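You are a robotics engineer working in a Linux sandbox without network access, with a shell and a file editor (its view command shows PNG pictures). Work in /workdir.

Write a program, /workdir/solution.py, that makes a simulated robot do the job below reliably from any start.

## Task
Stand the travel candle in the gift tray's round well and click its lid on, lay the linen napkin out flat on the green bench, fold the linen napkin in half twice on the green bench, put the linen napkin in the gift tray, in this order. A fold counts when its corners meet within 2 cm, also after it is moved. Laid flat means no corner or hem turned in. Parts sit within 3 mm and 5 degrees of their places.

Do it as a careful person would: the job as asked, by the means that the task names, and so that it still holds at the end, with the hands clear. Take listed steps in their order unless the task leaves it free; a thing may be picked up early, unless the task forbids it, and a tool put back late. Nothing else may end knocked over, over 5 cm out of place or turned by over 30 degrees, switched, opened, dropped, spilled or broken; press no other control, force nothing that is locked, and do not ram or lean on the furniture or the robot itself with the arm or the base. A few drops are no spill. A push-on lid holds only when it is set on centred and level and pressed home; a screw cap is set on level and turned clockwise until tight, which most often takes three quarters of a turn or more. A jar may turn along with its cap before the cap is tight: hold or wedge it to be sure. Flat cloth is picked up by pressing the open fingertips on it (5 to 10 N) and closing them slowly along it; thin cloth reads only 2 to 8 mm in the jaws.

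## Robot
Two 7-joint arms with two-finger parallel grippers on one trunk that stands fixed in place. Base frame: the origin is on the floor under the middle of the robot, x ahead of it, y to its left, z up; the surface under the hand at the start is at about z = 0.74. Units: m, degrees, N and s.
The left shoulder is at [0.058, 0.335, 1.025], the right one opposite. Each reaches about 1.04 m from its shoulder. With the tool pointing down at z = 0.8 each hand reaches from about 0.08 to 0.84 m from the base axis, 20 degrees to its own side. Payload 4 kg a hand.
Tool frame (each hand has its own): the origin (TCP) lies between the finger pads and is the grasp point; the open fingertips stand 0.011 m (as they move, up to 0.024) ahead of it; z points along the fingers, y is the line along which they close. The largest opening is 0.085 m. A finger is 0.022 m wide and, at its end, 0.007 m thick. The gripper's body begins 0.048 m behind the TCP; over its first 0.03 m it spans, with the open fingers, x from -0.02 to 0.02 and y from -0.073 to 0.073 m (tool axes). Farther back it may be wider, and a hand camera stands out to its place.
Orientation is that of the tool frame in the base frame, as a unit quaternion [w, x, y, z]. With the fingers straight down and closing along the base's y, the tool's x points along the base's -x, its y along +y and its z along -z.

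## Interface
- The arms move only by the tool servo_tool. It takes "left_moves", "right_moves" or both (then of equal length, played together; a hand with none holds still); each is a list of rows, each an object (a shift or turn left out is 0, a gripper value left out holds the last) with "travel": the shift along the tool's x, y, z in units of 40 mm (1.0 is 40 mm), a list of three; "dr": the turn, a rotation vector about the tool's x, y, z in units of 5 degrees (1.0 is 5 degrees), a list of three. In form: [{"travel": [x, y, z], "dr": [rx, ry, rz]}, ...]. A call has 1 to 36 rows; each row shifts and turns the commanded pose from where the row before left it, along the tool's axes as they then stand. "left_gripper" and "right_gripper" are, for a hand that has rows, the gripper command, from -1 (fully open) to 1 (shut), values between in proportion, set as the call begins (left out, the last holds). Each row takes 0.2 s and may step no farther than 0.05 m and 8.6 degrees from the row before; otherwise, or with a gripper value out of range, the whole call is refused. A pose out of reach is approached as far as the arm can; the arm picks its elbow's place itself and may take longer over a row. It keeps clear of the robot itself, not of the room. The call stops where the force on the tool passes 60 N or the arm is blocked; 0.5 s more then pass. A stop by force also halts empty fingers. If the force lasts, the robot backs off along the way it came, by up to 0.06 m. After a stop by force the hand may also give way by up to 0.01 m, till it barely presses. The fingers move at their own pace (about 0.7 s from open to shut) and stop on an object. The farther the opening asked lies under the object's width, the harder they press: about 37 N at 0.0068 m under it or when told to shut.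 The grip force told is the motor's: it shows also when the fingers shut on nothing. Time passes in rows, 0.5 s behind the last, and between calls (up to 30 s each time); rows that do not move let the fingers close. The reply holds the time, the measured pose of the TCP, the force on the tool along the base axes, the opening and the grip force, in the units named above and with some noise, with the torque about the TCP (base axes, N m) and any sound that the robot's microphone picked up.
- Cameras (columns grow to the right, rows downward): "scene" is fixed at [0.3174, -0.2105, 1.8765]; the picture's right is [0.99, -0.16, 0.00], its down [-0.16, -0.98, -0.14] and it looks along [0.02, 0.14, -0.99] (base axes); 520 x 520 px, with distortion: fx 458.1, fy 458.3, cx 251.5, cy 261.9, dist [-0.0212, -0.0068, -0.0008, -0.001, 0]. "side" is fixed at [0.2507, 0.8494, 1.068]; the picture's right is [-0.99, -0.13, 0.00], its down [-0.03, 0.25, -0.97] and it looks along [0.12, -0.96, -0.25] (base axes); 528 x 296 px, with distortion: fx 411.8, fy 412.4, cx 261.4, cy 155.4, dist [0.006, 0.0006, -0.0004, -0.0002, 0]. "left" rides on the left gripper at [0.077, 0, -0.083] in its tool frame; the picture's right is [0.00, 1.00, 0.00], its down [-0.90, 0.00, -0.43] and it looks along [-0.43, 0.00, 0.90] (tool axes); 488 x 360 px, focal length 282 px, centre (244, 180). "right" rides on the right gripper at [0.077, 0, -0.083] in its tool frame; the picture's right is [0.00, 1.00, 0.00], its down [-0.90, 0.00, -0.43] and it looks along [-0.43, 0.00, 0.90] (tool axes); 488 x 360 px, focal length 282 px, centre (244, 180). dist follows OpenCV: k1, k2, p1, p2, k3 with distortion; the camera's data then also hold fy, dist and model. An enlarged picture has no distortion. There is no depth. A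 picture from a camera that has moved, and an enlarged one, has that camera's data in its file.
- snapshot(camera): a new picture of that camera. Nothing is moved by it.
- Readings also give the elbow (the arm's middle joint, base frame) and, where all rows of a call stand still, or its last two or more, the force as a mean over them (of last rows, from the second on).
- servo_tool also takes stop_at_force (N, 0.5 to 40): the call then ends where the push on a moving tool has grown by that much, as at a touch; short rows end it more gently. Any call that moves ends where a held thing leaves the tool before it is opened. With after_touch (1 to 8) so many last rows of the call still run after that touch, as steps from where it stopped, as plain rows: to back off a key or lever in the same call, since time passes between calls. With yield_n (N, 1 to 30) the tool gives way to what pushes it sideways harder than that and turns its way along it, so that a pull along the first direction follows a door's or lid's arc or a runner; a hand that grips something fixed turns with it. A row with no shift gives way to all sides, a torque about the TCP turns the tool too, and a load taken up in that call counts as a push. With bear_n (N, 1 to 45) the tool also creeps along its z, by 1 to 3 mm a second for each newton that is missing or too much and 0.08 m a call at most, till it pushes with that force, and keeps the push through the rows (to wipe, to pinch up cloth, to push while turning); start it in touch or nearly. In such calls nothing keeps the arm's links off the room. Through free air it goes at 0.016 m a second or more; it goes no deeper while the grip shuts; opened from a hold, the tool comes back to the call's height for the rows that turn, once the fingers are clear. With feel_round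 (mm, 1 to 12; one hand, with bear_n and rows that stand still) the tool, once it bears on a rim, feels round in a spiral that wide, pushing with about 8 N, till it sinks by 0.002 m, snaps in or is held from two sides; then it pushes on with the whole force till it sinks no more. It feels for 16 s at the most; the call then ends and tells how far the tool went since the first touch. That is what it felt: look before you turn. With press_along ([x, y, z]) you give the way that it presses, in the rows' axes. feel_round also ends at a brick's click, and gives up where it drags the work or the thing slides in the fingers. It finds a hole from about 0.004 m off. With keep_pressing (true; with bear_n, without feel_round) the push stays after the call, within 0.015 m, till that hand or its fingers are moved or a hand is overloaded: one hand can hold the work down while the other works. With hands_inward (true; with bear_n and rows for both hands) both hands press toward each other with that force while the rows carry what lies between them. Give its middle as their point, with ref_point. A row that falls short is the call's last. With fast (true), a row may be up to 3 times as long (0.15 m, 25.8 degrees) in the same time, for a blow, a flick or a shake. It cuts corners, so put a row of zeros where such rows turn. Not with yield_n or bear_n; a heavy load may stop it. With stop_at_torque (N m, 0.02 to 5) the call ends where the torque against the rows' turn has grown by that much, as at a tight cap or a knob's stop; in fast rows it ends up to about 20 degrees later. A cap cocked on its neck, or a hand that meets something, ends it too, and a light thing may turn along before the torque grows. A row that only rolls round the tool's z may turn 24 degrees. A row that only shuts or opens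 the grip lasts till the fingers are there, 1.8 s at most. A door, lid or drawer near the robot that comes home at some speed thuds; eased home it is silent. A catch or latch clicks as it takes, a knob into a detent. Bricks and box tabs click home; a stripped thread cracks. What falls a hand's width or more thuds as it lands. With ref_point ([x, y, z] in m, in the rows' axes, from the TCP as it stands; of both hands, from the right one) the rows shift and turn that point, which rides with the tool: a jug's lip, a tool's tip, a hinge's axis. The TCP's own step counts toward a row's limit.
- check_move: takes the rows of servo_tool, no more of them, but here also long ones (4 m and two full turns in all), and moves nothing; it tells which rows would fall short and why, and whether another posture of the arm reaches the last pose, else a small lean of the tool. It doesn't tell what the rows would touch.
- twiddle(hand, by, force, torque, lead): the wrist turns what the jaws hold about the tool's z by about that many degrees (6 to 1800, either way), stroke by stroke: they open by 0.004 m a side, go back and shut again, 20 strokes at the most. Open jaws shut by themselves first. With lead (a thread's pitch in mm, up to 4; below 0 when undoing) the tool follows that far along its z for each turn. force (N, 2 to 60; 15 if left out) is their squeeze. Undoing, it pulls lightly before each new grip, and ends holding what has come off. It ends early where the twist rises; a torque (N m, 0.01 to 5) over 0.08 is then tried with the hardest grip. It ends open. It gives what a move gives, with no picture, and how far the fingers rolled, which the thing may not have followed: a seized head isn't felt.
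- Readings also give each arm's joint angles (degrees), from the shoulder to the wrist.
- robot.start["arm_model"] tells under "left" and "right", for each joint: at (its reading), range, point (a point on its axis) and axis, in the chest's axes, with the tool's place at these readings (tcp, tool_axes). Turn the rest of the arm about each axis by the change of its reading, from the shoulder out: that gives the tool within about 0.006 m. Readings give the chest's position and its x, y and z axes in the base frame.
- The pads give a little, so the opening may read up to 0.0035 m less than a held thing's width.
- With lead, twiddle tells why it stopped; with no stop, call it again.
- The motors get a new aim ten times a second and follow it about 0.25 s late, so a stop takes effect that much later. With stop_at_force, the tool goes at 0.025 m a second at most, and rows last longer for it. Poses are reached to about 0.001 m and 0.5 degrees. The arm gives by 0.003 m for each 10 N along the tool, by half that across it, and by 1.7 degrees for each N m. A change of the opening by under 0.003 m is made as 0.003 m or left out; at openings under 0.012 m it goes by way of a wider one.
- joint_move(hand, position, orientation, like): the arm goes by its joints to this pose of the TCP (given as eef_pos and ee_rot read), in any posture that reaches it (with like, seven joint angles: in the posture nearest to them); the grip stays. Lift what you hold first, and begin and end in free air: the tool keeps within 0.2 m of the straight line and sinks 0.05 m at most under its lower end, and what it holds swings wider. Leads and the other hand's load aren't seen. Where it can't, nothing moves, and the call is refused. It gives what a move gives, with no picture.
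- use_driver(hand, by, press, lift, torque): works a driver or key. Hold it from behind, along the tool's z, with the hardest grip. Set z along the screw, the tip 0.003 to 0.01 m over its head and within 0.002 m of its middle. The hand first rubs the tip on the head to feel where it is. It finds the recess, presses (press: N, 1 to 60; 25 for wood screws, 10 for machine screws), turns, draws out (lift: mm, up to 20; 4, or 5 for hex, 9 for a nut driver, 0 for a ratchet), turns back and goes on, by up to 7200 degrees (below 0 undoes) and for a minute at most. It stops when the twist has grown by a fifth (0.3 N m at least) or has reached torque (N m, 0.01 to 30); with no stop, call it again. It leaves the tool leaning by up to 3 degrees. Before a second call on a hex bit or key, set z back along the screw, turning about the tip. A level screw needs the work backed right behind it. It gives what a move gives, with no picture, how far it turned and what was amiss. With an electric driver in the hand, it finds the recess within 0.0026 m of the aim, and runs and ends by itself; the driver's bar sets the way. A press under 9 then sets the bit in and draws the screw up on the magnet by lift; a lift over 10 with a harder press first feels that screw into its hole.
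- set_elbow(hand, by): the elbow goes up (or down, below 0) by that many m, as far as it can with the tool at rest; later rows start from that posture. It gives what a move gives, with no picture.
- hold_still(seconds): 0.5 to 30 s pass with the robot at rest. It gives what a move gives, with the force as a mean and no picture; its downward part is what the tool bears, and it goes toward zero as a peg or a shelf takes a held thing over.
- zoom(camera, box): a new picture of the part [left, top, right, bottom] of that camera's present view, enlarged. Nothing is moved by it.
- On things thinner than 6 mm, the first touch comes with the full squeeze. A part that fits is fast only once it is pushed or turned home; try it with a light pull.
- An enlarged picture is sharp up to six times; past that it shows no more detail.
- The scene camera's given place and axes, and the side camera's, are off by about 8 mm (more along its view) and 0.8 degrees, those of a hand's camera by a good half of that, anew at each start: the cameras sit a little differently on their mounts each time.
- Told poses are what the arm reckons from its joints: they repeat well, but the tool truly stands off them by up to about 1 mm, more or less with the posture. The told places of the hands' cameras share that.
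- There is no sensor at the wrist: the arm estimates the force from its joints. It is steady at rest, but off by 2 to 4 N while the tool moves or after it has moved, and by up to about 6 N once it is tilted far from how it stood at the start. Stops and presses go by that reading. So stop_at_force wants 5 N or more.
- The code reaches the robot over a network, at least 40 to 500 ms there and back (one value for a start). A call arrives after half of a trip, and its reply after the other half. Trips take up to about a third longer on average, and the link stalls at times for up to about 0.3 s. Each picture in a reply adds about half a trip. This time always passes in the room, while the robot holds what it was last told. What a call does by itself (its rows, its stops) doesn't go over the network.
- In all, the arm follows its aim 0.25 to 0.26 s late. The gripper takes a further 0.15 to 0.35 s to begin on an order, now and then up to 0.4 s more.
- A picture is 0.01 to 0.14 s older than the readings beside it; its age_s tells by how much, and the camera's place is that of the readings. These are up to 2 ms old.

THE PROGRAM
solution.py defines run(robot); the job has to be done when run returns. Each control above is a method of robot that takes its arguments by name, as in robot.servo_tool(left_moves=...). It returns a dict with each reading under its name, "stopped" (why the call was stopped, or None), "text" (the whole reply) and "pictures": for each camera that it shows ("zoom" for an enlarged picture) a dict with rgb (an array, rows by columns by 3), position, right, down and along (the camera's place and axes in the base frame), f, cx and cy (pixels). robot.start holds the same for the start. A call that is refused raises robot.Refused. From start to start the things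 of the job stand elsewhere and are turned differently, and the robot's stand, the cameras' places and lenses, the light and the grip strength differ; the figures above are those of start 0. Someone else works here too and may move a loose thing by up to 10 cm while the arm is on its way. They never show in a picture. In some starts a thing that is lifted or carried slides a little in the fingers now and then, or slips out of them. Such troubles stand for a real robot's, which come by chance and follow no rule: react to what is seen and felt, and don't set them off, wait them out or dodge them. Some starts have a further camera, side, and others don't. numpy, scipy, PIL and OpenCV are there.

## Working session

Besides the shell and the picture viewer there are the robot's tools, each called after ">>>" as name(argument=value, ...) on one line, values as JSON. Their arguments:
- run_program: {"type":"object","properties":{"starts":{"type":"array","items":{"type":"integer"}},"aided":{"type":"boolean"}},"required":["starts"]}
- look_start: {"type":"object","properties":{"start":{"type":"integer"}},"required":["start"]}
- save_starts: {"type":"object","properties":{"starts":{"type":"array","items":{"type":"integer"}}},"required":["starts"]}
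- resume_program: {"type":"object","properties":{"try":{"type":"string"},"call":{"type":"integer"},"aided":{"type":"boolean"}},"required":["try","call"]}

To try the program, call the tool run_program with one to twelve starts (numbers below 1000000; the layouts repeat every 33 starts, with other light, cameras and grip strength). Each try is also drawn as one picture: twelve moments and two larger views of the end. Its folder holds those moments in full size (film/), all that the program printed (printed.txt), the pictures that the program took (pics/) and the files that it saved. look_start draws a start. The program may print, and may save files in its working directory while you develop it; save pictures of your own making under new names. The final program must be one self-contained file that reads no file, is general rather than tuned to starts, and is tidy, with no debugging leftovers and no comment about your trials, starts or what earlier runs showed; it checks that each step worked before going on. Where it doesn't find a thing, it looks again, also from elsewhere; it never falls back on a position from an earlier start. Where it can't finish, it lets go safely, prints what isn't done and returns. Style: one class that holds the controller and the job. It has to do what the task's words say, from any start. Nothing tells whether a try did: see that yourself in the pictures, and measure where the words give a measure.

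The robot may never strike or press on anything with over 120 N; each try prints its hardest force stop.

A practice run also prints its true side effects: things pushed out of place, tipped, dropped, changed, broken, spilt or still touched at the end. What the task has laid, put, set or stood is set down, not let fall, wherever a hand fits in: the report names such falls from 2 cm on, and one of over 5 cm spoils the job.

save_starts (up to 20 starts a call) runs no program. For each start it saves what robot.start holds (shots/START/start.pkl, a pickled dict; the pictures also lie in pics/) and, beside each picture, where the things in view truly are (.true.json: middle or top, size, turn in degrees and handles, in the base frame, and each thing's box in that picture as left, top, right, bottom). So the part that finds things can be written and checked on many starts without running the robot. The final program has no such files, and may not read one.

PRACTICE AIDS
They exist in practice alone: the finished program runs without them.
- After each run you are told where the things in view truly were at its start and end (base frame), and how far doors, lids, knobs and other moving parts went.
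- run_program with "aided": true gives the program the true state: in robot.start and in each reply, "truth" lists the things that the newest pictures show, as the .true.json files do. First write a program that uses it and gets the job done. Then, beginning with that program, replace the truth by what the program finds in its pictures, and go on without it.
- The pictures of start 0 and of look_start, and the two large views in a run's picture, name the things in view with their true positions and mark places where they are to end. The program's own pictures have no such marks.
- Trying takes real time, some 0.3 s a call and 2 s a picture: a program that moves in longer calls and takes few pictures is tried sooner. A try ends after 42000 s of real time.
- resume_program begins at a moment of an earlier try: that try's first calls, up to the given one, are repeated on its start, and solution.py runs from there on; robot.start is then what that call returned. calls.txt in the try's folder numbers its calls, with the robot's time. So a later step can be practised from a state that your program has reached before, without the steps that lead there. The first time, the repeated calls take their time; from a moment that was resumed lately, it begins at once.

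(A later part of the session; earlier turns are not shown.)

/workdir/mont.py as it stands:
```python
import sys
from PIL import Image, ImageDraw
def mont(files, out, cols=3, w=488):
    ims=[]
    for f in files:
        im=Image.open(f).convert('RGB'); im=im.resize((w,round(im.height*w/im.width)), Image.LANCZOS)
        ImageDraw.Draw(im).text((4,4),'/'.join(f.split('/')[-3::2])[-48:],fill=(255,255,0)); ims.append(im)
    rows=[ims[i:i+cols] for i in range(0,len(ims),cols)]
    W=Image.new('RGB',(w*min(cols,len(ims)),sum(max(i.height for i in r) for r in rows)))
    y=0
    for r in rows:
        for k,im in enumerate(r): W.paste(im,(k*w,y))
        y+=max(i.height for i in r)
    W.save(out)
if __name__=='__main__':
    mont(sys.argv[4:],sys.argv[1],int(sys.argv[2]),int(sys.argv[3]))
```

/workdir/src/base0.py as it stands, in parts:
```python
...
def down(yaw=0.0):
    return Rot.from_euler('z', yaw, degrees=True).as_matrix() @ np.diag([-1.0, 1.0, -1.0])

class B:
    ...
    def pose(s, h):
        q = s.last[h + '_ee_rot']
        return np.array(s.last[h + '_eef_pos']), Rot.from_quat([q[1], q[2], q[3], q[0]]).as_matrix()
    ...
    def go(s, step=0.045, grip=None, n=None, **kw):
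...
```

View /workdir/v/m.png

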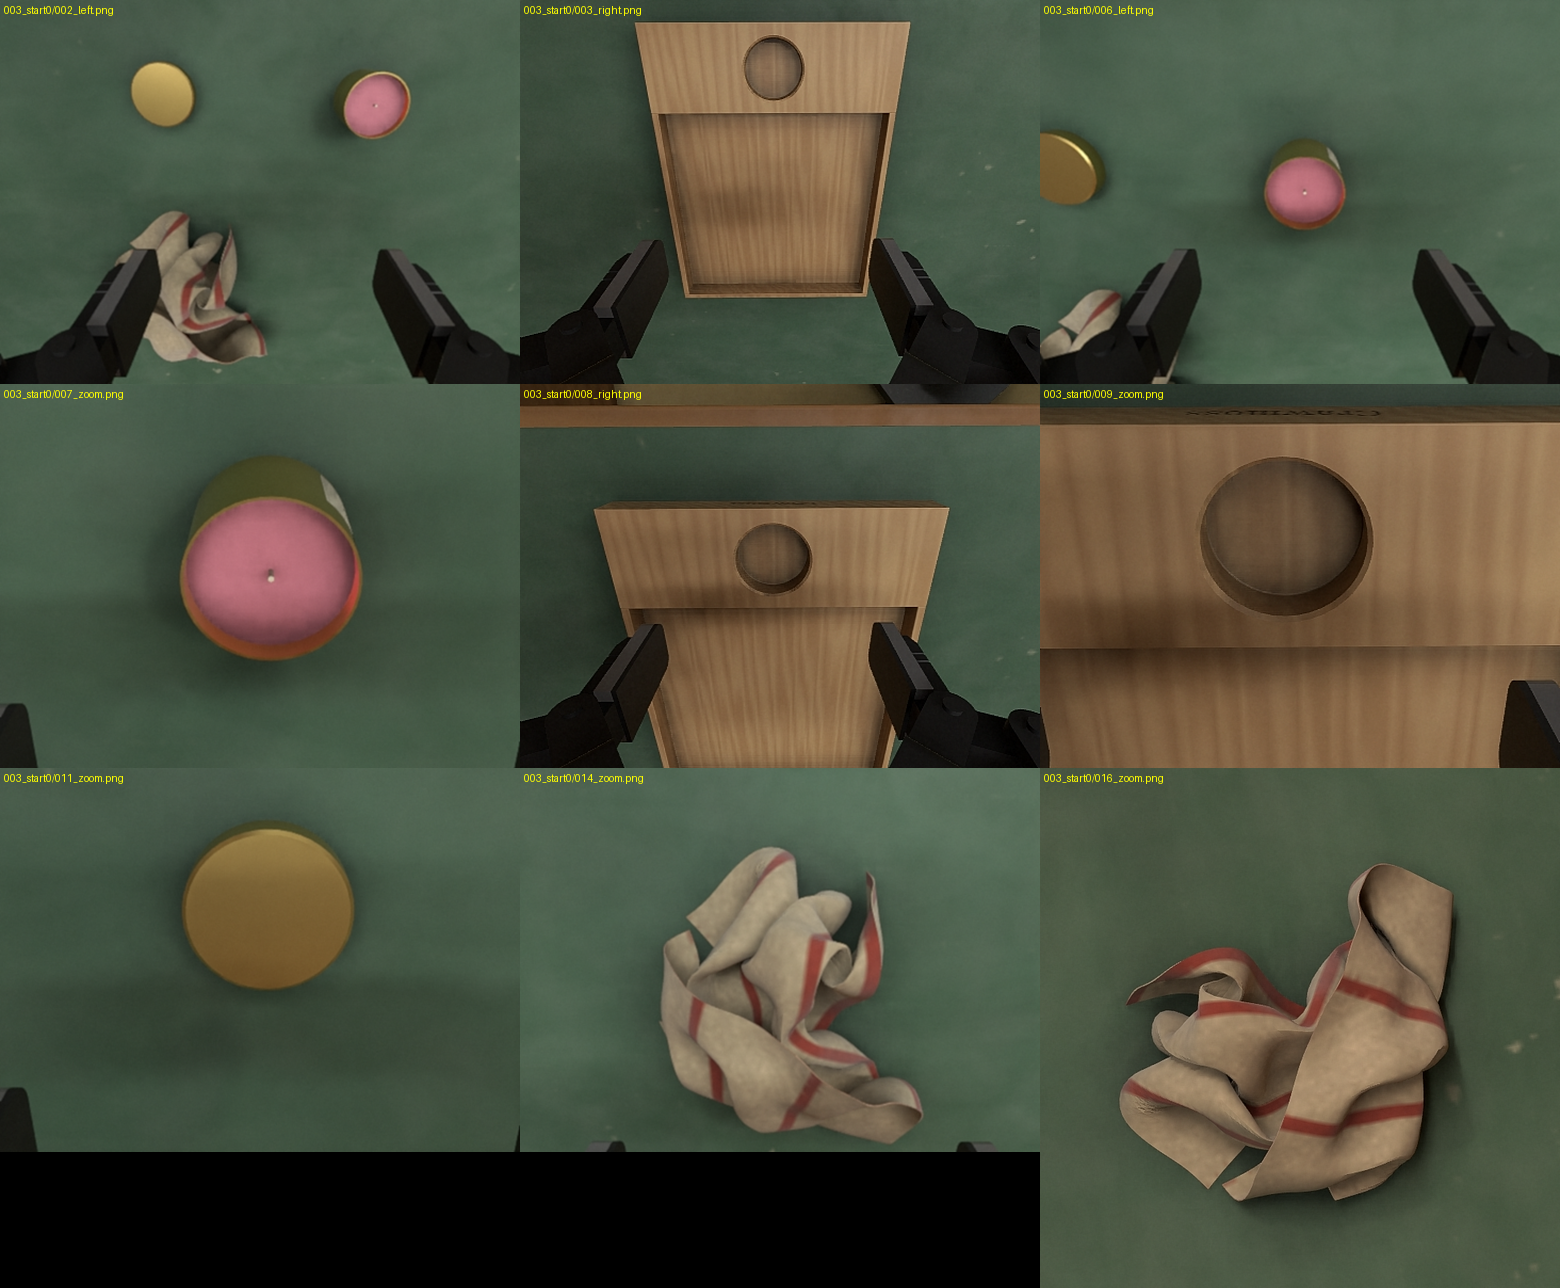

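```bash
cd /workdir; cat >> src/base0.py <<'EOF'

def lookrot(cam_dir, up=(0, 0, 1)):
    """tool rotation whose z is cam_dir and whose x (camera side) is up"""
    z = np.array(cam_dir, float); z /= np.linalg.norm(z)
    x = np.array(up, float); x = x - z * (x @ z); x /= np.linalg.norm(x)
    return np.column_stack([x, np.cross(z, x), z])

def thing(r, name):
    for o in r.get('truth') or []:
        if o['name'] == name: return o

def still(b, hands, n, **kw):
    for h in hands: kw[h + '_moves'] = [{'travel': [0, 0, 0]}] * n
    t = time.time(); b.last = b.r.servo_tool(**kw)
    print('still', n, {k: v for k, v in kw.items() if 'moves' not in k}, round(time.time() - t, 1), b.last['time_s'], b.last['stopped'], {h: (b.last[h + '_eef_pos'], b.last[h + '_wrist_force'], b.last[h + '_width'], b.last[h + '_grasp_force']) for h in hands})
    if 'bear_n' in kw:
        for h in hands: b.cmd[h] = (b.pose(h)[0], b.cmd[h][1])
    return b.last

def g(w): return float(np.clip(1 - 2 * w / 0.085, -1, 1))
EOF
cat src/base0.py > solution.py; cat >> solution.py <<'EOF'

def run(robot):
    b = B(robot)
    nap = thing(robot.start, 'linen napkin')
    c = np.array(nap['centre'])
    b.go(left=([c[0], c[1], 0.86], down()), right=([0.35, -0.4, 1.0], down()), grip=g(0.06))
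    b.go(left=([c[0], c[1], 0.765], down()), stop_at_force=8)
    still(b, ['left'], 5, bear_n=7)
    robot.snapshot(camera='left')
    still(b, ['left'], 8, bear_n=7, left_gripper=1)
    robot.snapshot(camera='left')
    b.go(left=([c[0], c[1], 0.9], down()))
    b.go(left=([0.55, 0.15, 1.12], down()))
    b.go(right=([0.45, -0.2, 0.93], lookrot([0.2, 1, 0.0], (-1, 0, 0.0))))
    r = robot.snapshot(camera='right'); print(thing(r, 'linen napkin'))
    r = robot.snapshot(camera='left')
    b.go(left=([0.55, 0.15, 1.12], down(60)))
    r = robot.snapshot(camera='right'); print(thing(r, 'linen napkin'))
    b.go(right=([0.35, -0.4, 1.0], down()))
    b.go(left=([0.55, 0.05, 1.0], down(0)))
    b.go(left=([0.55, 0.35, 0.78], down(0)))
    still(b, ['left'], 4, left_gripper=g(0.05))
    b.go(left=([0.55, 0.2, 1.05], down(0)), grip=-1)
    r = robot.snapshot(camera='left'); print(thing(r, 'linen napkin'))
EOF
```

```text
(no output)
```

>>> run_program(starts=[0,2,3,4,8,9,11,12], aided=true)

```text
start 0: the program ran to its end; ended at 38 s after 19 calls; force stops 0; side effects: none; picture: runs/004_start0/film.png
truly, at the start (base frame, m): travel candle middle [0.363, 0.326, 0.76], turned 180.0 degrees; travel candle lid middle [0.359, 0.156, 0.746], turned 144.0 degrees; linen napkin middle [0.574, 0.155, 0.767], its own corners [[0.489, 0.206, 0.744], [0.516, 0.095, 0.741], [0.524, 0.097, 0.741], [0.669, 0.235, 0.741]], 20% lying open; green bench top [0.594, -0.1, 0.74], turned -90.0 degrees; gift tray top [0.482, -0.435, 0.745], turned -90.0 degrees
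truly, at the end (base frame, m): travel candle middle [0.363, 0.326, 0.76], turned 180.0 degrees; travel candle lid middle [0.359, 0.156, 0.746], turned 144.0 degrees; linen napkin middle [0.55, 0.322, 0.759], its own corners [[0.47, 0.294, 0.741], [0.552, 0.202, 0.741], [0.523, 0.255, 0.747], [0.588, 0.377, 0.74]], 24% lying open; green bench top [0.594, -0.1, 0.74], turned -90.0 degrees; gift tray top [0.482, -0.435, 0.745], turned -90.0 degrees; gift tray middle [0.449, -0.435, 0.752], turned -90.0 degrees
go 7 real 11.11 t 3.5 None [] {'left': ([0.5732, 0.155, 0.8598], [-1.5, 0.2, 0.6], 0.0603), 'right': ([0.3501, -0.4007, 1.0], [1.6, 2.6, 0.4], 0.0603)}
go 3 real 69.67 t 8.0 None [] {'left': ([0.5737, 0.1552, 0.7655], [-1.1, 1.1, 3.0], 0.0603)}
still 5 {'bear_n': 7} 50.7 9.7 None {'left': ([0.5746, 0.1551, 0.7625], [-0.9, 0.8, 5.8], 0.0608, 1.4)}
still 8 {'bear_n': 7, 'left_gripper': 1} 167.1 14.0 None {'left': ([0.5747, 0.1547, 0.7684], [-1.0, 0.4, 6.5], 0.0036, 15.8)}
go 3 real 87.64 t 16.2 None [] {'left': ([0.5731, 0.1554, 0.8957], [-0.7, 0.9, 0.8], 0.0036)}
go 5 real 62.26 t 17.9 None [] {'left': ([0.5492, 0.1509, 1.1157], [0.6, 1.3, -0.7], 0.0036)}
go 12 real 118.68 t 20.9 None [] {'right': ([0.4499, -0.2002, 0.9302], [0.8, 0.8, 1.6], 0.0603)}
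{'name': 'linen napkin', 'centre': [0.549, 0.154, 1.07], 'corners': [[0.487, 0.204, 1.017], [0.45, 0.103, 1.062], [0.628, 0.136, 1.007], [0.602, 0.216, 1.044]], 'top_z': 1.15, 'own_corners': [[0.487, 0.204, 1.017], [0.522, 0.143, 0.918], [0.518, 0.129, 1.001], [0.609, 0.207, 1.032]], 'lies_open': 0.13}
go 8 real 78.89 t 23.7 None [] {'left': ([0.549, 0.1505, 1.1155], [-1.1, -0.9, 0.5], 0.0036)}
{'name': 'linen napkin', 'centre': [0.547, 0.152, 1.069], 'corners': [[0.471, 0.119, 1.018], [0.553, 0.045, 1.059], [0.603, 0.209, 1.005], [0.515, 0.226, 1.042]], 'top_z': 1.15, 'own_corners': [[0.471, 0.119, 1.018], [0.543, 0.128, 0.918], [0.553, 0.113, 1.001], [0.525, 0.226, 1.028]], 'lies_open': 0.13}
go 12 real 70.73 t 27.0 None [] {'right': ([0.3497, -0.4008, 1.0011], [0.4, 2.1, 1.3], 0.0603)}
go 8 real 64.54 t 29.4 None [] {'left': ([0.5492, 0.0508, 0.9957], [-0.7, 0.6, 0.6], 0.0036)}
go 9 real 73.3 t 32.6 None [] {'left': ([0.5486, 0.3508, 0.7761], [-1.6, 0.8, 0.5], 0.0032)}
still 4 {'left_gripper': -0.17647058823529416} 36.9 35.6 None {'left': ([0.5485, 0.3511, 0.7763], [-1.5, 0.7, -0.6], 0.0496, 0.1)}
go 7 real 9.19 t 37.7 None [] {'left': ([0.5488, 0.2009, 1.0476], [-1.0, 0.7, 0.3], 0.0853)}
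{'name': 'linen napkin', 'centre': [0.55, 0.322, 0.759], 'corners': [[0.45, 0.27, 0.753], [0.543, 0.189, 0.741], [0.638, 0.377, 0.741], [0.59, 0.427, 0.764]], 'top_z': 0.81, 'own_corners': [[0.47, 0.294, 0.741], [0.552, 0.202, 0.741], [0.523, 0.255, 0.747], [0.588, 0.377, 0.74]], 'lies_open': 0.24}

start 2: the program ran to its end; ended at 36 s after 19 calls; force stops 0; side effects: none; picture: runs/004_start2/film.png
truly, at the start (base frame, m): travel candle middle [0.353, 0.21, 0.76], turned 171.0 degrees; travel candle lid middle [0.355, 0.299, 0.746], turned 153.0 degrees; linen napkin middle [0.499, 0.081, 0.761], its own corners [[0.392, 0.116, 0.741], [0.439, 0.006, 0.741], [0.476, -0.009, 0.757], [0.62, 0.16, 0.741]], 26% lying open; green bench top [0.544, -0.15, 0.74], turned -90.0 degrees; gift tray top [0.432, -0.485, 0.745], turned -90.0 degrees; gift tray middle [0.399, -0.485, 0.752], turned -90.0 degrees
truly, at the end (base frame, m): travel candle middle [0.353, 0.21, 0.76], turned 171.0 degrees; travel candle lid middle [0.355, 0.299, 0.746], turned 153.0 degrees; linen napkin middle [0.549, 0.328, 0.758], its own corners [[0.495, 0.423, 0.741], [0.485, 0.289, 0.742], [0.602, 0.192, 0.757], [0.554, 0.215, 0.743]], 25% lying open; green bench top [0.544, -0.15, 0.74], turned -90.0 degrees; gift tray top [0.432, -0.485, 0.745], turned -90.0 degrees; gift tray middle [0.399, -0.485, 0.752], turned -90.0 degrees; short pink pillar candle middle [0.802, 0.417, 0.775], turned -75.0 degrees
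go 6 real 9.52 t 2.2 None [] {'left': ([0.4994, 0.081, 0.8597], [0.5, 0.1, -0.5], 0.0605), 'right': ([0.3489, -0.3999, 0.9997], [-0.5, -0.7, 1.8], 0.0605)}
go 3 real 64.51 t 6.7 None [] {'left': ([0.4992, 0.0806, 0.7652], [-1.1, 0.3, 0.3], 0.0605)}
still 5 {'bear_n': 7} 43.7 8.3 None {'left': ([0.4998, 0.0804, 0.7609], [-1.7, 0.0, 7.0], 0.0607, 2.0)}
still 8 {'bear_n': 7, 'left_gripper': 1} 184.8 13.1 None {'left': ([0.5007, 0.0801, 0.7666], [1.2, 0.3, 6.3], 0.004, 29.9)}
go 3 real 60.22 t 14.8 None [] {'left': ([0.4975, 0.0822, 0.8961], [-0.5, -0.8, -1.2], 0.004)}
go 6 real 65.11 t 16.6 None [] {'left': ([0.5477, 0.1516, 1.1166], [0.4, 0.1, -1.5], 0.004)}
go 12 real 89.01 t 19.7 None [] {'right': ([0.4493, -0.1994, 0.9299], [-3.6, -1.6, -0.5], 0.0605)}
{'name': 'linen napkin', 'centre': [0.546, 0.155, 1.069], 'corners': [[0.448, 0.138, 1.067], [0.641, 0.092, 1.013], [0.616, 0.187, 0.978], [0.521, 0.221, 1.024]], 'top_z': 1.145, 'own_corners': [[0.521, 0.221, 1.024], [0.5, 0.151, 1.03], [0.58, 0.127, 0.942], [0.552, 0.159, 0.947]], 'lies_open': 0.14}
go 8 real 79.84 t 22.5 None [] {'left': ([0.5482, 0.1512, 1.1156], [-0.2, 0.6, 0.3], 0.0035)}
{'name': 'linen napkin', 'centre': [0.544, 0.152, 1.068], 'corners': [[0.472, 0.094, 1.059], [0.515, 0.058, 1.065], [0.642, 0.214, 1.011], [0.634, 0.228, 1.011]], 'top_z': 1.141, 'own_corners': [[0.476, 0.161, 1.017], [0.525, 0.111, 1.03], [0.585, 0.167, 0.939], [0.548, 0.155, 0.948]], 'lies_open': 0.14}
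go 12 real 91.16 t 25.8 None [] {'right': ([0.3494, -0.4003, 0.9997], [-1.6, -2.3, -0.6], 0.0605)}
go 8 real 61.11 t 28.3 None [] {'left': ([0.5482, 0.0511, 0.9956], [-0.7, -0.1, -0.2], 0.0035)}
go 9 real 65.1 t 30.7 None [] {'left': ([0.5482, 0.3507, 0.7763], [0.5, -0.7, 0.6], 0.0035)}
still 4 {'left_gripper': -0.17647058823529416} 32.8 32.8 None {'left': ([0.5485, 0.3509, 0.7762], [-0.2, 0.4, 0.2], 0.0505, 0.1)}
go 7 real 16.7 t 35.6 None [] {'left': ([0.5487, 0.202, 1.0456], [-1.4, 0.1, -0.4], 0.0853)}
{'name': 'linen napkin', 'centre': [0.549, 0.328, 0.758], 'corners': [[0.442, 0.337, 0.746], [0.602, 0.192, 0.757], [0.681, 0.272, 0.741], [0.495, 0.423, 0.741]], 'top_z': 0.808, 'own_corners': [[0.495, 0.423, 0.741], [0.485, 0.289, 0.742], [0.602, 0.192, 0.757], [0.554, 0.215, 0.743]], 'lies_open': 0.25}

start 3: the program ran to its end; ended at 38 s after 19 calls; force stops 0; side effects: none; picture: runs/004_start3/film.png
truly, at the start (base frame, m): travel candle middle [0.489, 0.129, 0.76], turned 151.0 degrees; travel candle lid middle [0.388, 0.188, 0.746], turned -138.0 degrees; linen napkin middle [0.648, 0.233, 0.764], its own corners [[0.562, 0.265, 0.746], [0.607, 0.162, 0.741], [0.609, 0.166, 0.773], [0.731, 0.337, 0.741]], 21% lying open; green bench top [0.644, -0.05, 0.74], turned -90.0 degrees; gift tray top [0.532, -0.385, 0.745], turned -90.0 degrees; gift tray middle [0.499, -0.385, 0.752], turned -90.0 degrees
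truly, at the end (base frame, m): travel candle middle [0.489, 0.129, 0.76], turned 151.0 degrees; travel candle lid middle [0.388, 0.188, 0.746], turned -138.0 degrees; linen napkin middle [0.55, 0.3, 0.756], its own corners [[0.46, 0.303, 0.745], [0.559, 0.145, 0.741], [0.516, 0.261, 0.752], [0.616, 0.25, 0.742]], 26% lying open; green bench top [0.644, -0.05, 0.74], turned -90.0 degrees; gift tray top [0.532, -0.385, 0.745], turned -90.0 degrees; gift tray middle [0.499, -0.385, 0.752], turned -90.0 degrees
go 8 real 14.03 t 4.3 None [] {'left': ([0.6477, 0.2332, 0.8601], [-0.2, -0.1, -0.1], 0.0603), 'right': ([0.3503, -0.4002, 1.0004], [0.2, -0.6, -1.4], 0.0603)}
go 3 real 79.18 t 8.7 None [] {'left': ([0.6476, 0.2336, 0.7658], [1.4, -0.8, 3.5], 0.0603)}
still 5 {'bear_n': 7} 43.3 10.3 None {'left': ([0.6483, 0.2328, 0.7632], [0.4, -0.7, 5.3], 0.0608, 1.3)}
still 8 {'bear_n': 7, 'left_gripper': 1} 178.0 15.1 None {'left': ([0.6491, 0.2337, 0.7678], [0.3, 0.5, 6.3], 0.0036, 41.6)}
go 3 real 83.42 t 17.2 None [] {'left': ([0.647, 0.2326, 0.895], [0.1, 0.0, -0.4], 0.0032)}
go 6 real 70.69 t 19.0 None [] {'left': ([0.5488, 0.1494, 1.1157], [0.2, -1.1, 0.3], 0.0032)}
go 12 real 116.49 t 22.1 None [] {'right': ([0.4505, -0.1995, 0.9303], [0.0, -2.9, -0.2], 0.0603)}
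{'name': 'linen napkin', 'centre': [0.551, 0.152, 1.047], 'corners': [[0.462, 0.205, 1.021], [0.518, 0.114, 1.043], [0.624, 0.123, 1.028], [0.593, 0.199, 0.989]], 'top_z': 1.128, 'own_corners': [[0.472, 0.204, 1.026], [0.564, 0.124, 0.89], [0.526, 0.127, 1.018], [0.598, 0.192, 0.976]], 'lies_open': 0.11}
go 8 real 70.72 t 24.7 None [] {'left': ([0.5493, 0.1499, 1.1147], [0.1, -1.5, -0.9], 0.0032)}
{'name': 'linen napkin', 'centre': [0.549, 0.152, 1.046], 'corners': [[0.457, 0.108, 1.018], [0.565, 0.104, 1.044], [0.61, 0.202, 1.029], [0.536, 0.213, 0.989]], 'top_z': 1.127, 'own_corners': [[0.464, 0.115, 1.024], [0.584, 0.147, 0.891], [0.558, 0.116, 1.018], [0.545, 0.213, 0.975]], 'lies_open': 0.11}
go 12 real 70.78 t 27.9 None [] {'right': ([0.3501, -0.4001, 1.001], [1.1, -0.4, -2.2], 0.0603)}
go 8 real 56.49 t 30.1 None [] {'left': ([0.5486, 0.0498, 0.9943], [2.0, -0.3, 0.1], 0.0032)}
go 9 real 59.69 t 32.5 None [] {'left': ([0.5489, 0.3495, 0.7753], [0.3, 0.0, 2.2], 0.0032)}
still 4 {'left_gripper': -0.17647058823529416} 32.0 34.7 None {'left': ([0.5486, 0.3497, 0.7755], [0.8, -1.0, 0.5], 0.0504, 0.1)}
go 7 real 14.66 t 37.5 None [] {'left': ([0.5491, 0.2002, 1.0452], [-0.2, -2.1, -0.2], 0.0853)}
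{'name': 'linen napkin', 'centre': [0.55, 0.3, 0.756], 'corners': [[0.452, 0.242, 0.743], [0.559, 0.145, 0.741], [0.621, 0.347, 0.771], [0.534, 0.368, 0.75]], 'top_z': 0.791, 'own_corners': [[0.46, 0.303, 0.745], [0.559, 0.145, 0.741], [0.516, 0.261, 0.752], [0.616, 0.25, 0.742]], 'lies_open': 0.26}

start 4: the program ran to its end; ended at 38 s after 19 calls; force stops 0; side effects: none; picture: runs/004_start4/film.png
truly, at the start (base frame, m): travel candle middle [0.446, 0.29, 0.76], turned 139.0 degrees; travel candle lid middle [0.265, 0.137, 0.746], turned 127.0 degrees; linen napkin middle [0.51, 0.181, 0.761], its own corners [[0.397, 0.195, 0.741], [0.469, 0.098, 0.741], [0.484, 0.106, 0.747], [0.611, 0.279, 0.741]], 27% lying open; green bench top [0.544, -0.1, 0.74], turned -90.0 degrees; gift tray top [0.432, -0.435, 0.745], turned -90.0 degrees
truly, at the end (base frame, m): travel candle middle [0.446, 0.29, 0.76], turned 139.0 degrees; travel candle lid middle [0.265, 0.137, 0.746], turned 127.0 degrees; linen napkin middle [0.557, 0.293, 0.757], its own corners [[0.439, 0.257, 0.774], [0.542, 0.27, 0.773], [0.597, 0.186, 0.742], [0.585, 0.221, 0.749]], 23% lying open; green bench top [0.544, -0.1, 0.74], turned -90.0 degrees; gift tray top [0.432, -0.435, 0.745], turned -90.0 degrees; gift tray middle [0.399, -0.435, 0.752], turned -90.0 degrees
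go 7 real 10.36 t 2.8 None [] {'left': ([0.51, 0.1808, 0.8594], [-1.4, -0.6, -1.5], 0.0605), 'right': ([0.3501, -0.4, 1.0002], [2.0, 2.4, -1.1], 0.0605)}
go 3 real 64.17 t 7.3 None [] {'left': ([0.5104, 0.1808, 0.7653], [-0.8, -2.6, 1.3], 0.0605)}
still 5 {'bear_n': 7} 54.9 8.9 None {'left': ([0.5105, 0.1808, 0.7615], [-0.4, -2.0, 4.7], 0.0605, 0.3)}
still 8 {'bear_n': 7, 'left_gripper': 1} 285.1 16.1 None {'left': ([0.5112, 0.1799, 0.7668], [-0.9, -1.4, 7.0], 0.004, 5.1)}
go 3 real 46.63 t 17.6 None [] {'left': ([0.5082, 0.1822, 0.897], [1.0, 0.2, -1.5], 0.0036)}
go 6 real 50.58 t 19.4 None [] {'left': ([0.5489, 0.1509, 1.1172], [1.0, -1.0, -0.4], 0.0036)}
go 12 real 81.25 t 22.4 None [] {'right': ([0.4497, -0.1993, 0.9301], [4.7, -1.3, -6.1], 0.0605)}
{'name': 'linen napkin', 'centre': [0.543, 0.15, 1.035], 'corners': [[0.417, 0.176, 1.015], [0.46, 0.116, 1.036], [0.631, 0.101, 0.955], [0.62, 0.206, 0.944]], 'top_z': 1.12, 'own_corners': [[0.417, 0.176, 1.015], [0.533, 0.126, 1.019], [0.554, 0.158, 0.919], [0.57, 0.213, 0.903]], 'lies_open': 0.15}
go 8 real 55.14 t 24.9 None [] {'left': ([0.5489, 0.1504, 1.117], [1.0, 0.1, -0.7], 0.0036)}
{'name': 'linen napkin', 'centre': [0.548, 0.145, 1.034], 'corners': [[0.459, 0.057, 1.008], [0.535, 0.059, 1.032], [0.636, 0.193, 0.956], [0.535, 0.237, 0.943]], 'top_z': 1.119, 'own_corners': [[0.459, 0.057, 1.008], [0.565, 0.126, 1.02], [0.548, 0.158, 0.917], [0.505, 0.194, 0.902]], 'lies_open': 0.15}
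go 12 real 58.9 t 28.1 None [] {'right': ([0.3493, -0.4002, 1.0008], [-0.4, 0.9, -0.2], 0.0605)}
go 8 real 43.96 t 30.4 None [] {'left': ([0.5491, 0.0501, 0.9964], [-1.0, -1.6, 0.7], 0.0036)}
go 9 real 54.76 t 32.8 None [] {'left': ([0.5493, 0.3501, 0.7768], [0.6, -0.7, -0.3], 0.0036)}
still 4 {'left_gripper': -0.17647058823529416} 36.7 35.0 None {'left': ([0.549, 0.3506, 0.7773], [0.9, -1.2, -0.8], 0.0504, 0.0)}
go 7 real 19.69 t 37.8 None [] {'left': ([0.5493, 0.2014, 1.0464], [0.3, -0.8, 1.2], 0.0853)}
{'name': 'linen napkin', 'centre': [0.557, 0.293, 0.757], 'corners': [[0.439, 0.257, 0.774], [0.645, 0.2, 0.746], [0.677, 0.263, 0.749], [0.515, 0.355, 0.765]], 'top_z': 0.792, 'own_corners': [[0.439, 0.257, 0.774], [0.542, 0.27, 0.773], [0.597, 0.186, 0.742], [0.585, 0.221, 0.749]], 'lies_open': 0.23}

start 8: the program ran to its end; ended at 38 s after 19 calls; force stops 0; side effects: none; picture: runs/004_start8/film.png
truly, at the start (base frame, m): travel candle middle [0.393, 0.324, 0.76], turned -44.0 degrees; travel candle lid middle [0.315, 0.14, 0.746], turned 135.0 degrees; linen napkin middle [0.575, 0.312, 0.767], its own corners [[0.475, 0.338, 0.753], [0.548, 0.24, 0.741], [0.557, 0.236, 0.77], [0.631, 0.428, 0.742]], 19% lying open; green bench top [0.594, 0.0, 0.74], turned -90.0 degrees; gift tray top [0.482, -0.335, 0.745], turned -90.0 degrees; gift tray middle [0.449, -0.335, 0.752], turned -90.0 degrees
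truly, at the end (base frame, m): travel candle middle [0.393, 0.324, 0.76], turned -44.0 degrees; travel candle lid middle [0.315, 0.14, 0.746], turned 135.0 degrees; linen napkin middle [0.552, 0.339, 0.761], its own corners [[0.516, 0.457, 0.746], [0.514, 0.328, 0.74], [0.569, 0.244, 0.745], [0.606, 0.332, 0.741]], 20% lying open; green bench top [0.594, 0.0, 0.74], turned -90.0 degrees; gift tray top [0.482, -0.335, 0.745], turned -90.0 degrees; gift tray middle [0.449, -0.335, 0.752], turned -90.0 degrees
go 8 real 13.2 t 4.0 None [] {'left': ([0.5753, 0.3113, 0.8596], [-0.5, 0.1, 0.8], 0.0603), 'right': ([0.3506, -0.4005, 1.0005], [2.3, -0.8, -1.8], 0.0603)}
go 3 real 87.44 t 8.3 None [] {'left': ([0.5751, 0.3122, 0.765], [1.5, 0.5, 1.6], 0.0603)}
still 5 {'bear_n': 7} 58.1 9.9 None {'left': ([0.5758, 0.312, 0.7616], [0.1, 0.3, 6.7], 0.0608, 1.3)}
still 8 {'bear_n': 7, 'left_gripper': 1} 297.7 16.9 None {'left': ([0.5763, 0.3105, 0.7669], [0.1, -0.7, 6.9], 0.0043, 10.5)}
go 3 real 73.04 t 18.9 None [] {'left': ([0.5739, 0.3137, 0.8965], [0.5, -0.2, 0.5], 0.0041)}
go 7 real 71.76 t 20.9 None [] {'left': ([0.5485, 0.1513, 1.1166], [0.7, 0.9, 1.4], 0.0041)}
go 12 real 89.59 t 23.9 stopped in row 9 (right hand): the arm was blocked; the commanded pose is now the measured one [] {'right': ([0.4057, -0.2858, 0.959], [-3.4, -2.4, -2.0], 0.0603)}
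{'name': 'linen napkin', 'centre': [0.55, 0.155, 1.086], 'corners': [[0.452, 0.161, 1.081], [0.579, 0.099, 1.088], [0.62, 0.189, 1.036], [0.519, 0.249, 1.09]], 'top_z': 1.152, 'own_corners': [[0.519, 0.249, 1.09], [0.508, 0.196, 1.039], [0.537, 0.092, 1.067], [0.6, 0.208, 1.02]], 'lies_open': 0.15}
go 8 real 50.25 t 26.2 None [] {'left': ([0.5495, 0.15, 1.1209], [1.4, 1.7, 1.0], 0.0041)}
{'name': 'linen napkin', 'centre': [0.548, 0.152, 1.089], 'corners': [[0.45, 0.17, 1.09], [0.489, 0.072, 1.08], [0.608, 0.15, 1.092], [0.588, 0.219, 1.075]], 'top_z': 1.156, 'own_corners': [[0.45, 0.17, 1.09], [0.493, 0.137, 1.041], [0.592, 0.11, 1.071], [0.529, 0.218, 1.023]], 'lies_open': 0.14}
go 7 real 50.44 t 28.3 None [] {'right': ([0.35, -0.4003, 0.9995], [0.9, -0.8, -0.2], 0.0603)}
go 8 real 70.63 t 31.2 None [] {'left': ([0.5491, 0.0494, 1.0012], [-0.1, 0.0, 0.6], 0.0041)}
go 9 real 45.58 t 33.5 None [] {'left': ([0.5504, 0.3487, 0.781], [-0.1, -0.4, 2.3], 0.0041)}
still 4 {'left_gripper': -0.17647058823529416} 20.0 35.5 None {'left': ([0.5505, 0.3491, 0.7812], [0.5, -0.1, 1.5], 0.0496, 0.0)}
go 7 real 11.21 t 38.2 None [] {'left': ([0.5493, 0.1992, 1.0517], [-0.7, 1.2, -0.3], 0.0853)}
{'name': 'linen napkin', 'centre': [0.552, 0.339, 0.761], 'corners': [[0.445, 0.352, 0.754], [0.569, 0.244, 0.745], [0.638, 0.323, 0.746], [0.516, 0.457, 0.746]], 'top_z': 0.807, 'own_corners': [[0.516, 0.457, 0.746], [0.514, 0.328, 0.74], [0.569, 0.244, 0.745], [0.606, 0.332, 0.741]], 'lies_open': 0.2}

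start 9: the program ran to its end; ended at 45 s after 19 calls; force stops 0; side effects: none; picture: runs/004_start9/film.png
truly, at the start (base frame, m): travel candle middle [0.423, 0.282, 0.76], turned 26.0 degrees; travel candle lid middle [0.418, 0.165, 0.746], turned -78.0 degrees; linen napkin middle [0.646, 0.195, 0.762], its own corners [[0.527, 0.219, 0.742], [0.612, 0.134, 0.741], [0.644, 0.094, 0.741], [0.755, 0.31, 0.741]], 27% lying open; green bench top [0.644, -0.05, 0.74], turned -90.0 degrees; gift tray top [0.532, -0.385, 0.745], turned -90.0 degrees; gift tray middle [0.499, -0.385, 0.752], turned -90.0 degrees
truly, at the end (base frame, m): travel candle middle [0.423, 0.282, 0.76], turned 26.0 degrees; travel candle lid middle [0.418, 0.165, 0.746], turned -78.0 degrees; linen napkin middle [0.545, 0.309, 0.757], its own corners [[0.414, 0.345, 0.742], [0.531, 0.283, 0.741], [0.616, 0.146, 0.741], [0.578, 0.263, 0.741]], 28% lying open; green bench top [0.644, -0.05, 0.74], turned -90.0 degrees; gift tray top [0.532, -0.385, 0.745], turned -90.0 degrees; gift tray middle [0.499, -0.385, 0.752], turned -90.0 degrees
go 8 real 16.27 t 4.0 None [] {'left': ([0.6461, 0.1941, 0.8597], [-0.6, -0.8, -0.4], 0.0603), 'right': ([0.3505, -0.4001, 1.0], [-0.8, 0.8, 0.3], 0.0603)}
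go 3 real 69.7 t 8.6 None [] {'left': ([0.646, 0.1942, 0.7651], [-1.0, 0.6, 3.3], 0.0603)}
still 5 {'bear_n': 7} 43.6 10.4 None {'left': ([0.6461, 0.1943, 0.7618], [-0.6, -1.0, 5.0], 0.0603, 0.8)}
still 8 {'bear_n': 7, 'left_gripper': 1} 234.1 18.0 None {'left': ([0.6473, 0.1937, 0.7667], [0.6, -0.7, 7.2], 0.0039, 4.2)}
go 3 real 83.33 t 20.6 None [] {'left': ([0.6453, 0.1964, 0.8957], [0.4, -0.4, 0.8], 0.0027)}
go 6 real 93.63 t 23.3 None [] {'left': ([0.5494, 0.151, 1.1162], [-0.4, -0.2, -0.1], 0.0027)}
go 12 real 108.59 t 26.7 None [] {'right': ([0.4506, -0.1997, 0.9301], [-3.1, 0.2, 3.1], 0.0603)}
{'name': 'linen napkin', 'centre': [0.549, 0.149, 1.058], 'corners': [[0.435, 0.149, 1.057], [0.642, 0.09, 0.959], [0.646, 0.189, 1.021], [0.464, 0.221, 1.055]], 'top_z': 1.136, 'own_corners': [[0.464, 0.221, 1.055], [0.525, 0.173, 1.031], [0.608, 0.104, 0.906], [0.589, 0.179, 0.981]], 'lies_open': 0.15}
go 8 real 53.94 t 29.9 None [] {'left': ([0.5493, 0.1511, 1.1161], [-0.9, -0.2, -0.2], 0.0027)}
{'name': 'linen napkin', 'centre': [0.549, 0.149, 1.057], 'corners': [[0.446, 0.114, 1.054], [0.492, 0.053, 1.055], [0.644, 0.203, 0.956], [0.56, 0.252, 1.022]], 'top_z': 1.135, 'own_corners': [[0.446, 0.114, 1.054], [0.518, 0.142, 1.031], [0.621, 0.175, 0.905], [0.539, 0.198, 0.982]], 'lies_open': 0.14}
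go 12 real 81.65 t 33.5 None [] {'right': ([0.3503, -0.4003, 0.9996], [0.8, 1.1, 0.4], 0.0603)}
go 8 real 65.3 t 36.7 None [] {'left': ([0.549, 0.0508, 0.9972], [0.1, -0.8, 0.1], 0.0027)}
go 9 real 40.98 t 39.3 None [] {'left': ([0.5488, 0.3508, 0.7775], [-0.2, 1.0, 1.1], 0.0027)}
still 4 {'left_gripper': -0.17647058823529416} 23.5 41.6 None {'left': ([0.5487, 0.3509, 0.7778], [-0.7, 0.9, -0.3], 0.0495, 0.0)}
go 7 real 13.16 t 44.5 None [] {'left': ([0.5496, 0.202, 1.0464], [-0.4, -1.9, -0.2], 0.0852)}
{'name': 'linen napkin', 'centre': [0.545, 0.309, 0.757], 'corners': [[0.414, 0.345, 0.742], [0.616, 0.146, 0.741], [0.656, 0.301, 0.757], [0.488, 0.381, 0.772]], 'top_z': 0.8, 'own_corners': [[0.414, 0.345, 0.742], [0.531, 0.283, 0.741], [0.616, 0.146, 0.741], [0.578, 0.263, 0.741]], 'lies_open': 0.28}

start 11: the program ran to its end; ended at 38 s after 19 calls; force stops 0; side effects: none; picture: runs/004_start11/film.png
truly, at the start (base frame, m): travel candle middle [0.407, 0.175, 0.76], turned 5.0 degrees; travel candle lid middle [0.37, 0.056, 0.746], turned -171.0 degrees; linen napkin middle [0.612, 0.148, 0.76], its own corners [[0.503, 0.16, 0.741], [0.579, 0.078, 0.741], [0.593, 0.055, 0.744], [0.71, 0.26, 0.741]], 27% lying open; green bench top [0.644, -0.1, 0.74], turned -90.0 degrees; gift tray top [0.532, -0.435, 0.745], turned -90.0 degrees; gift tray middle [0.499, -0.435, 0.752], turned -90.0 degrees
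truly, at the end (base frame, m): travel candle middle [0.407, 0.175, 0.76], turned 5.0 degrees; travel candle lid middle [0.37, 0.056, 0.746], turned -171.0 degrees; linen napkin middle [0.558, 0.306, 0.756], its own corners [[0.449, 0.263, 0.741], [0.532, 0.18, 0.742], [0.581, 0.233, 0.749], [0.602, 0.29, 0.742]], 26% lying open; green bench top [0.644, -0.1, 0.74], turned -90.0 degrees; gift tray top [0.532, -0.435, 0.745], turned -90.0 degrees; gift tray middle [0.499, -0.435, 0.752], turned -90.0 degrees
go 7 real 9.57 t 2.9 None [] {'left': ([0.6117, 0.1472, 0.8597], [0.4, 0.6, -0.8], 0.0603), 'right': ([0.3495, -0.3999, 1.0004], [0.0, -0.8, 0.5], 0.0603)}
go 3 real 63.62 t 7.4 None [] {'left': ([0.6116, 0.1468, 0.7647], [0.9, 1.4, 0.2], 0.0603)}
still 5 {'bear_n': 7} 46.3 9.0 None {'left': ([0.6126, 0.146, 0.7608], [-1.1, 0.8, 7.5], 0.0612, 2.0)}
still 8 {'bear_n': 7, 'left_gripper': 1} 185.3 13.7 None {'left': ([0.6133, 0.148, 0.7677], [1.6, 1.7, 7.9], 0.0029, 24.9)}
go 3 real 74.92 t 15.9 None [] {'left': ([0.6103, 0.1468, 0.8942], [0.9, -0.1, -0.5], 0.0029)}
go 6 real 66.73 t 17.9 None [] {'left': ([0.548, 0.1495, 1.1149], [0.6, 0.0, -2.2], 0.0029)}
go 12 real 105.43 t 21.0 None [] {'right': ([0.4491, -0.1998, 0.9294], [-2.2, -0.3, -2.1], 0.0603)}
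{'name': 'linen napkin', 'centre': [0.557, 0.146, 1.066], 'corners': [[0.446, 0.161, 1.013], [0.491, 0.096, 1.015], [0.662, 0.16, 1.037], [0.583, 0.214, 1.04]], 'top_z': 1.14, 'own_corners': [[0.446, 0.161, 1.013], [0.546, 0.097, 0.954], [0.581, 0.135, 0.986], [0.606, 0.2, 0.998]], 'lies_open': 0.15}
go 8 real 64.56 t 23.7 None [] {'left': ([0.5484, 0.1498, 1.1145], [0.4, 1.9, -0.5], 0.0029)}
{'name': 'linen napkin', 'centre': [0.556, 0.155, 1.065], 'corners': [[0.488, 0.065, 1.013], [0.57, 0.072, 1.018], [0.591, 0.259, 1.033], [0.516, 0.215, 1.023]], 'top_z': 1.14, 'own_corners': [[0.488, 0.065, 1.013], [0.599, 0.118, 0.957], [0.572, 0.172, 0.983], [0.53, 0.224, 0.995]], 'lies_open': 0.15}
go 12 real 68.83 t 26.9 None [] {'right': ([0.3495, -0.4, 1.0003], [-1.5, -0.5, 0.0], 0.0603)}
go 8 real 74.98 t 29.8 None [] {'left': ([0.5488, 0.0503, 0.9953], [-0.2, 1.0, 0.1], 0.0029)}
go 9 real 48.94 t 32.2 None [] {'left': ([0.5488, 0.3491, 0.7752], [1.2, 0.3, 0.7], 0.0029)}
still 4 {'left_gripper': -0.17647058823529416} 30.0 34.8 None {'left': ([0.5491, 0.3492, 0.7754], [1.2, 0.9, 0.1], 0.0505, 0.1)}
go 7 real 13.32 t 37.5 None [] {'left': ([0.549, 0.2003, 1.0452], [1.2, 1.7, 0.0], 0.0853)}
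{'name': 'linen napkin', 'centre': [0.558, 0.306, 0.756], 'corners': [[0.438, 0.269, 0.742], [0.532, 0.18, 0.742], [0.676, 0.321, 0.745], [0.568, 0.382, 0.755]], 'top_z': 0.8, 'own_corners': [[0.449, 0.263, 0.741], [0.532, 0.18, 0.742], [0.581, 0.233, 0.749], [0.602, 0.29, 0.742]], 'lies_open': 0.26}

start 12: the program ran to its end; ended at 36 s after 19 calls; force stops 0; side effects: none; picture: runs/004_start12/film.png
truly, at the start (base frame, m): travel candle middle [0.268, 0.21, 0.76], turned 13.0 degrees; travel candle lid middle [0.429, 0.365, 0.746], turned 50.0 degrees; linen napkin middle [0.504, 0.223, 0.762], its own corners [[0.413, 0.261, 0.746], [0.471, 0.149, 0.741], [0.48, 0.164, 0.761], [0.593, 0.337, 0.741]], 21% lying open; green bench top [0.544, -0.05, 0.74], turned -90.0 degrees; gift tray top [0.432, -0.385, 0.745], turned -90.0 degrees; gift tray middle [0.399, -0.385, 0.752], turned -90.0 degrees; short pink pillar candle middle [0.802, 0.517, 0.775], turned -75.0 degrees
truly, at the end (base frame, m): travel candle middle [0.268, 0.21, 0.76], turned 13.0 degrees; travel candle lid middle [0.429, 0.365, 0.746], turned 50.0 degrees; linen napkin middle [0.675, 0.247, 0.756], its own corners [[0.664, 0.255, 0.741], [0.525, 0.16, 0.741], [0.62, 0.258, 0.741], [0.716, 0.181, 0.741]], 31% lying open; green bench top [0.544, -0.05, 0.74], turned -90.0 degrees; gift tray top [0.432, -0.385, 0.745], turned -90.0 degrees; gift tray middle [0.399, -0.385, 0.752], turned -90.0 degrees
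go 7 real 10.66 t 2.9 None [] {'left': ([0.5045, 0.2233, 0.8596], [1.5, 1.0, 1.3], 0.0605), 'right': ([0.3501, -0.4002, 1.0003], [-1.0, 1.0, -0.5], 0.0605)}
go 3 real 75.73 t 7.4 None [] {'left': ([0.5039, 0.2237, 0.765], [1.3, 0.4, 1.2], 0.0605)}
still 5 {'bear_n': 7} 51.1 9.0 None {'left': ([0.5043, 0.2233, 0.7618], [-0.3, 1.0, 7.4], 0.0608, 1.0)}
still 8 {'bear_n': 7, 'left_gripper': 1} 150.6 12.9 None {'left': ([0.5059, 0.2231, 0.7681], [2.7, 1.9, 7.3], 0.0127, 36.9)}
go 3 real 52.02 t 14.5 None [] {'left': ([0.5025, 0.2238, 0.8972], [1.1, 0.1, 0.8], 0.0124)}
go 6 real 56.68 t 16.3 None [] {'left': ([0.5483, 0.1495, 1.1177], [1.5, 2.6, 0.3], 0.0124)}
go 12 real 87.48 t 19.5 None [] {'right': ([0.4498, -0.1994, 0.9301], [0.8, 0.6, -1.8], 0.0605)}
{'name': 'linen napkin', 'centre': [0.559, 0.153, 1.054], 'corners': [[0.523, 0.107, 1.027], [0.634, 0.103, 1.02], [0.627, 0.197, 1.005], [0.473, 0.223, 1.036]], 'top_z': 1.128, 'own_corners': [[0.552, 0.219, 1.021], [0.567, 0.133, 0.883], [0.523, 0.107, 1.027], [0.627, 0.197, 1.005]], 'lies_open': 0.14}
go 8 real 40.64 t 21.4 None [] {'left': ([0.5477, 0.1505, 1.1163], [0.5, 1.0, 0.2], 0.0124)}
{'name': 'linen napkin', 'centre': [0.558, 0.156, 1.053], 'corners': [[0.459, 0.206, 1.034], [0.532, 0.104, 1.025], [0.643, 0.123, 1.019], [0.615, 0.212, 1.005]], 'top_z': 1.127, 'own_corners': [[0.537, 0.219, 1.02], [0.569, 0.135, 0.882], [0.532, 0.104, 1.025], [0.615, 0.212, 1.005]], 'lies_open': 0.14}
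go 12 real 67.02 t 24.7 None [] {'right': ([0.349, -0.3999, 1.0002], [0.6, 0.5, 0.7], 0.0605)}
go 8 real 44.14 t 27.0 None [] {'left': ([0.4719, 0.0855, 0.9963], [0.9, 1.1, 0.3], 0.0115)}
go 9 real 62.11 t 29.5 None [] {'left': ([0.7009, 0.2832, 0.7806], [0.7, 1.1, 7.6], 0.0043)}
still 4 {'left_gripper': -0.17647058823529416} 69.8 32.8 None {'left': ([0.7033, 0.2848, 0.7836], [0.7, 2.4, -0.5], 0.0505, 0.0)}
go 7 real 17.36 t 35.6 None [] {'left': ([0.5857, 0.1839, 1.0463], [1.2, 1.5, 0.3], 0.0853)}
{'name': 'linen napkin', 'centre': [0.675, 0.247, 0.756], 'corners': [[0.525, 0.16, 0.741], [0.664, 0.127, 0.764], [0.754, 0.239, 0.749], [0.605, 0.341, 0.749]], 'top_z': 0.794, 'own_corners': [[0.664, 0.255, 0.741], [0.525, 0.16, 0.741], [0.62, 0.258, 0.741], [0.716, 0.181, 0.741]], 'lies_open': 0.31}
```

```bash
cd /workdir; ls runs; cat runs/*_start2/printed.txt | cut -c1-400
```

```text
003_start0
004_start0
004_start11
004_start12
004_start2
004_start3
004_start4
004_start8
004_start9
go 6 real 9.52 t 2.2 None [] {'left': ([0.4994, 0.081, 0.8597], [0.5, 0.1, -0.5], 0.0605), 'right': ([0.3489, -0.3999, 0.9997], [-0.5, -0.7, 1.8], 0.0605)}
go 3 real 64.51 t 6.7 None [] {'left': ([0.4992, 0.0806, 0.7652], [-1.1, 0.3, 0.3], 0.0605)}
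still 5 {'bear_n': 7} 43.7 8.3 None {'left': ([0.4998, 0.0804, 0.7609], [-1.7, 0.0, 7.0], 0.0607, 2.0)}
still 8 {'bear_n': 7, 'left_gripper': 1} 184.8 13.1 None {'left': ([0.5007, 0.0801, 0.7666], [1.2, 0.3, 6.3], 0.004, 29.9)}
go 3 real 60.22 t 14.8 None [] {'left': ([0.4975, 0.0822, 0.8961], [-0.5, -0.8, -1.2], 0.004)}
go 6 real 65.11 t 16.6 None [] {'left': ([0.5477, 0.1516, 1.1166], [0.4, 0.1, -1.5], 0.004)}
go 12 real 89.01 t 19.7 None [] {'right': ([0.4493, -0.1994, 0.9299], [-3.6, -1.6, -0.5], 0.0605)}
{'name': 'linen napkin', 'centre': [0.546, 0.155, 1.069], 'corners': [[0.448, 0.138, 1.067], [0.641, 0.092, 1.013], [0.616, 0.187, 0.978], [0.521, 0.221, 1.024]], 'top_z': 1.145, 'own_corners': [[0.521, 0.221, 1.024], [0.5, 0.151, 1.03], [0.58, 0.127, 0.942], [0.552, 0.159, 0.947]], 'lies_open': 0.14}
go 8 real 79.84 t 22.5 None [] {'left': ([0.5482, 0.1512, 1.1156], [-0.2, 0.6, 0.3], 0.0035)}
{'name': 'linen napkin', 'centre': [0.544, 0.152, 1.068], 'corners': [[0.472, 0.094, 1.059], [0.515, 0.058, 1.065], [0.642, 0.214, 1.011], [0.634, 0.228, 1.011]], 'top_z': 1.141, 'own_corners': [[0.476, 0.161, 1.017], [0.525, 0.111, 1.03], [0.585, 0.167, 0.939], [0.548, 0.155, 0.948]], 'lies_open': 0.14}
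go 12 real 91.16 t 25.8 None [] {'right': ([0.3494, -0.4003, 0.9997], [-1.6, -2.3, -0.6], 0.0605)}
go 8 real 61.11 t 28.3 None [] {'left': ([0.5482, 0.0511, 0.9956], [-0.7, -0.1, -0.2], 0.0035)}
go 9 real 65.1 t 30.7 None [] {'left': ([0.5482, 0.3507, 0.7763], [0.5, -0.7, 0.6], 0.0035)}
still 4 {'left_gripper': -0.17647058823529416} 32.8 32.8 None {'left': ([0.5485, 0.3509, 0.7762], [-0.2, 0.4, 0.2], 0.0505, 0.1)}
go 7 real 16.7 t 35.6 None [] {'left': ([0.5487, 0.202, 1.0456], [-1.4, 0.1, -0.4], 0.0853)}
{'name': 'linen napkin', 'centre': [0.549, 0.328, 0.758], 'corners': [[0.442, 0.337, 0.746], [0.602, 0.192, 0.757], [0.681, 0.272, 0.741], [0.495, 0.423, 0.741]], 'top_z': 0.808, 'own_corners': [[0.495, 0.423, 0.741], [0.485, 0.289, 0.742], [0.602, 0.192, 0.757], [0.554, 0.215, 0.743]], 'lies_open': 0.25}
```

```bash
cd /workdir; ls runs/004_start0/pics | grep png; python3 mont.py v/m.png 5 390 $(for s in 0 2 3 4 9; do ls runs/004_start$s/pics/0{04,06,10,13,19}*.png; done)
```

```text
000_left.png
000_right.png
000_scene.png
000_side.png
005_left.png
008_left.png
013_right.png
014_left.png
016_right.png
025_left.pngls: cannot access 'runs/004_start0/pics/004*.png': No such file or directory
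ls: cannot access 'runs/004_start0/pics/006*.png': No such file or directory
ls: cannot access 'runs/004_start0/pics/010*.png': No such file or directory
ls: cannot access 'runs/004_start0/pics/019*.png': No such file or directory
ls: cannot access 'runs/004_start2/pics/004*.png': No such file or directory
ls: cannot access 'runs/004_start2/pics/006*.png': No such file or directory
ls: cannot access 'runs/004_start2/pics/010*.png': No such file or directory
ls: cannot access 'runs/004_start2/pics/019*.png': No such file or directory
ls: cannot access 'runs/004_start3/pics/004*.png': No such file or directory
ls: cannot access 'runs/004_start3/pics/006*.png': No such file or directory
ls: cannot access 'runs/004_start3/pics/010*.png': No such file or directory
ls: cannot access 'runs/004_start3/pics/019*.png': No such file or directory
ls: cannot access 'runs/004_start4/pics/004*.png': No such file or directory
ls: cannot access 'runs/004_start4/pics/006*.png': No such file or directory
ls: cannot access 'runs/004_start4/pics/010*.png': No such file or directory
ls: cannot access 'runs/004_start4/pics/019*.png': No such file or directory
ls: cannot access 'runs/004_start9/pics/004*.png': No such file or directory
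ls: cannot access 'runs/004_start9/pics/006*.png': No such file or directory
ls: cannot access 'runs/004_start9/pics/010*.png': No such file or directory
ls: cannot access 'runs/004_start9/pics/019*.png': No such file or directory
```

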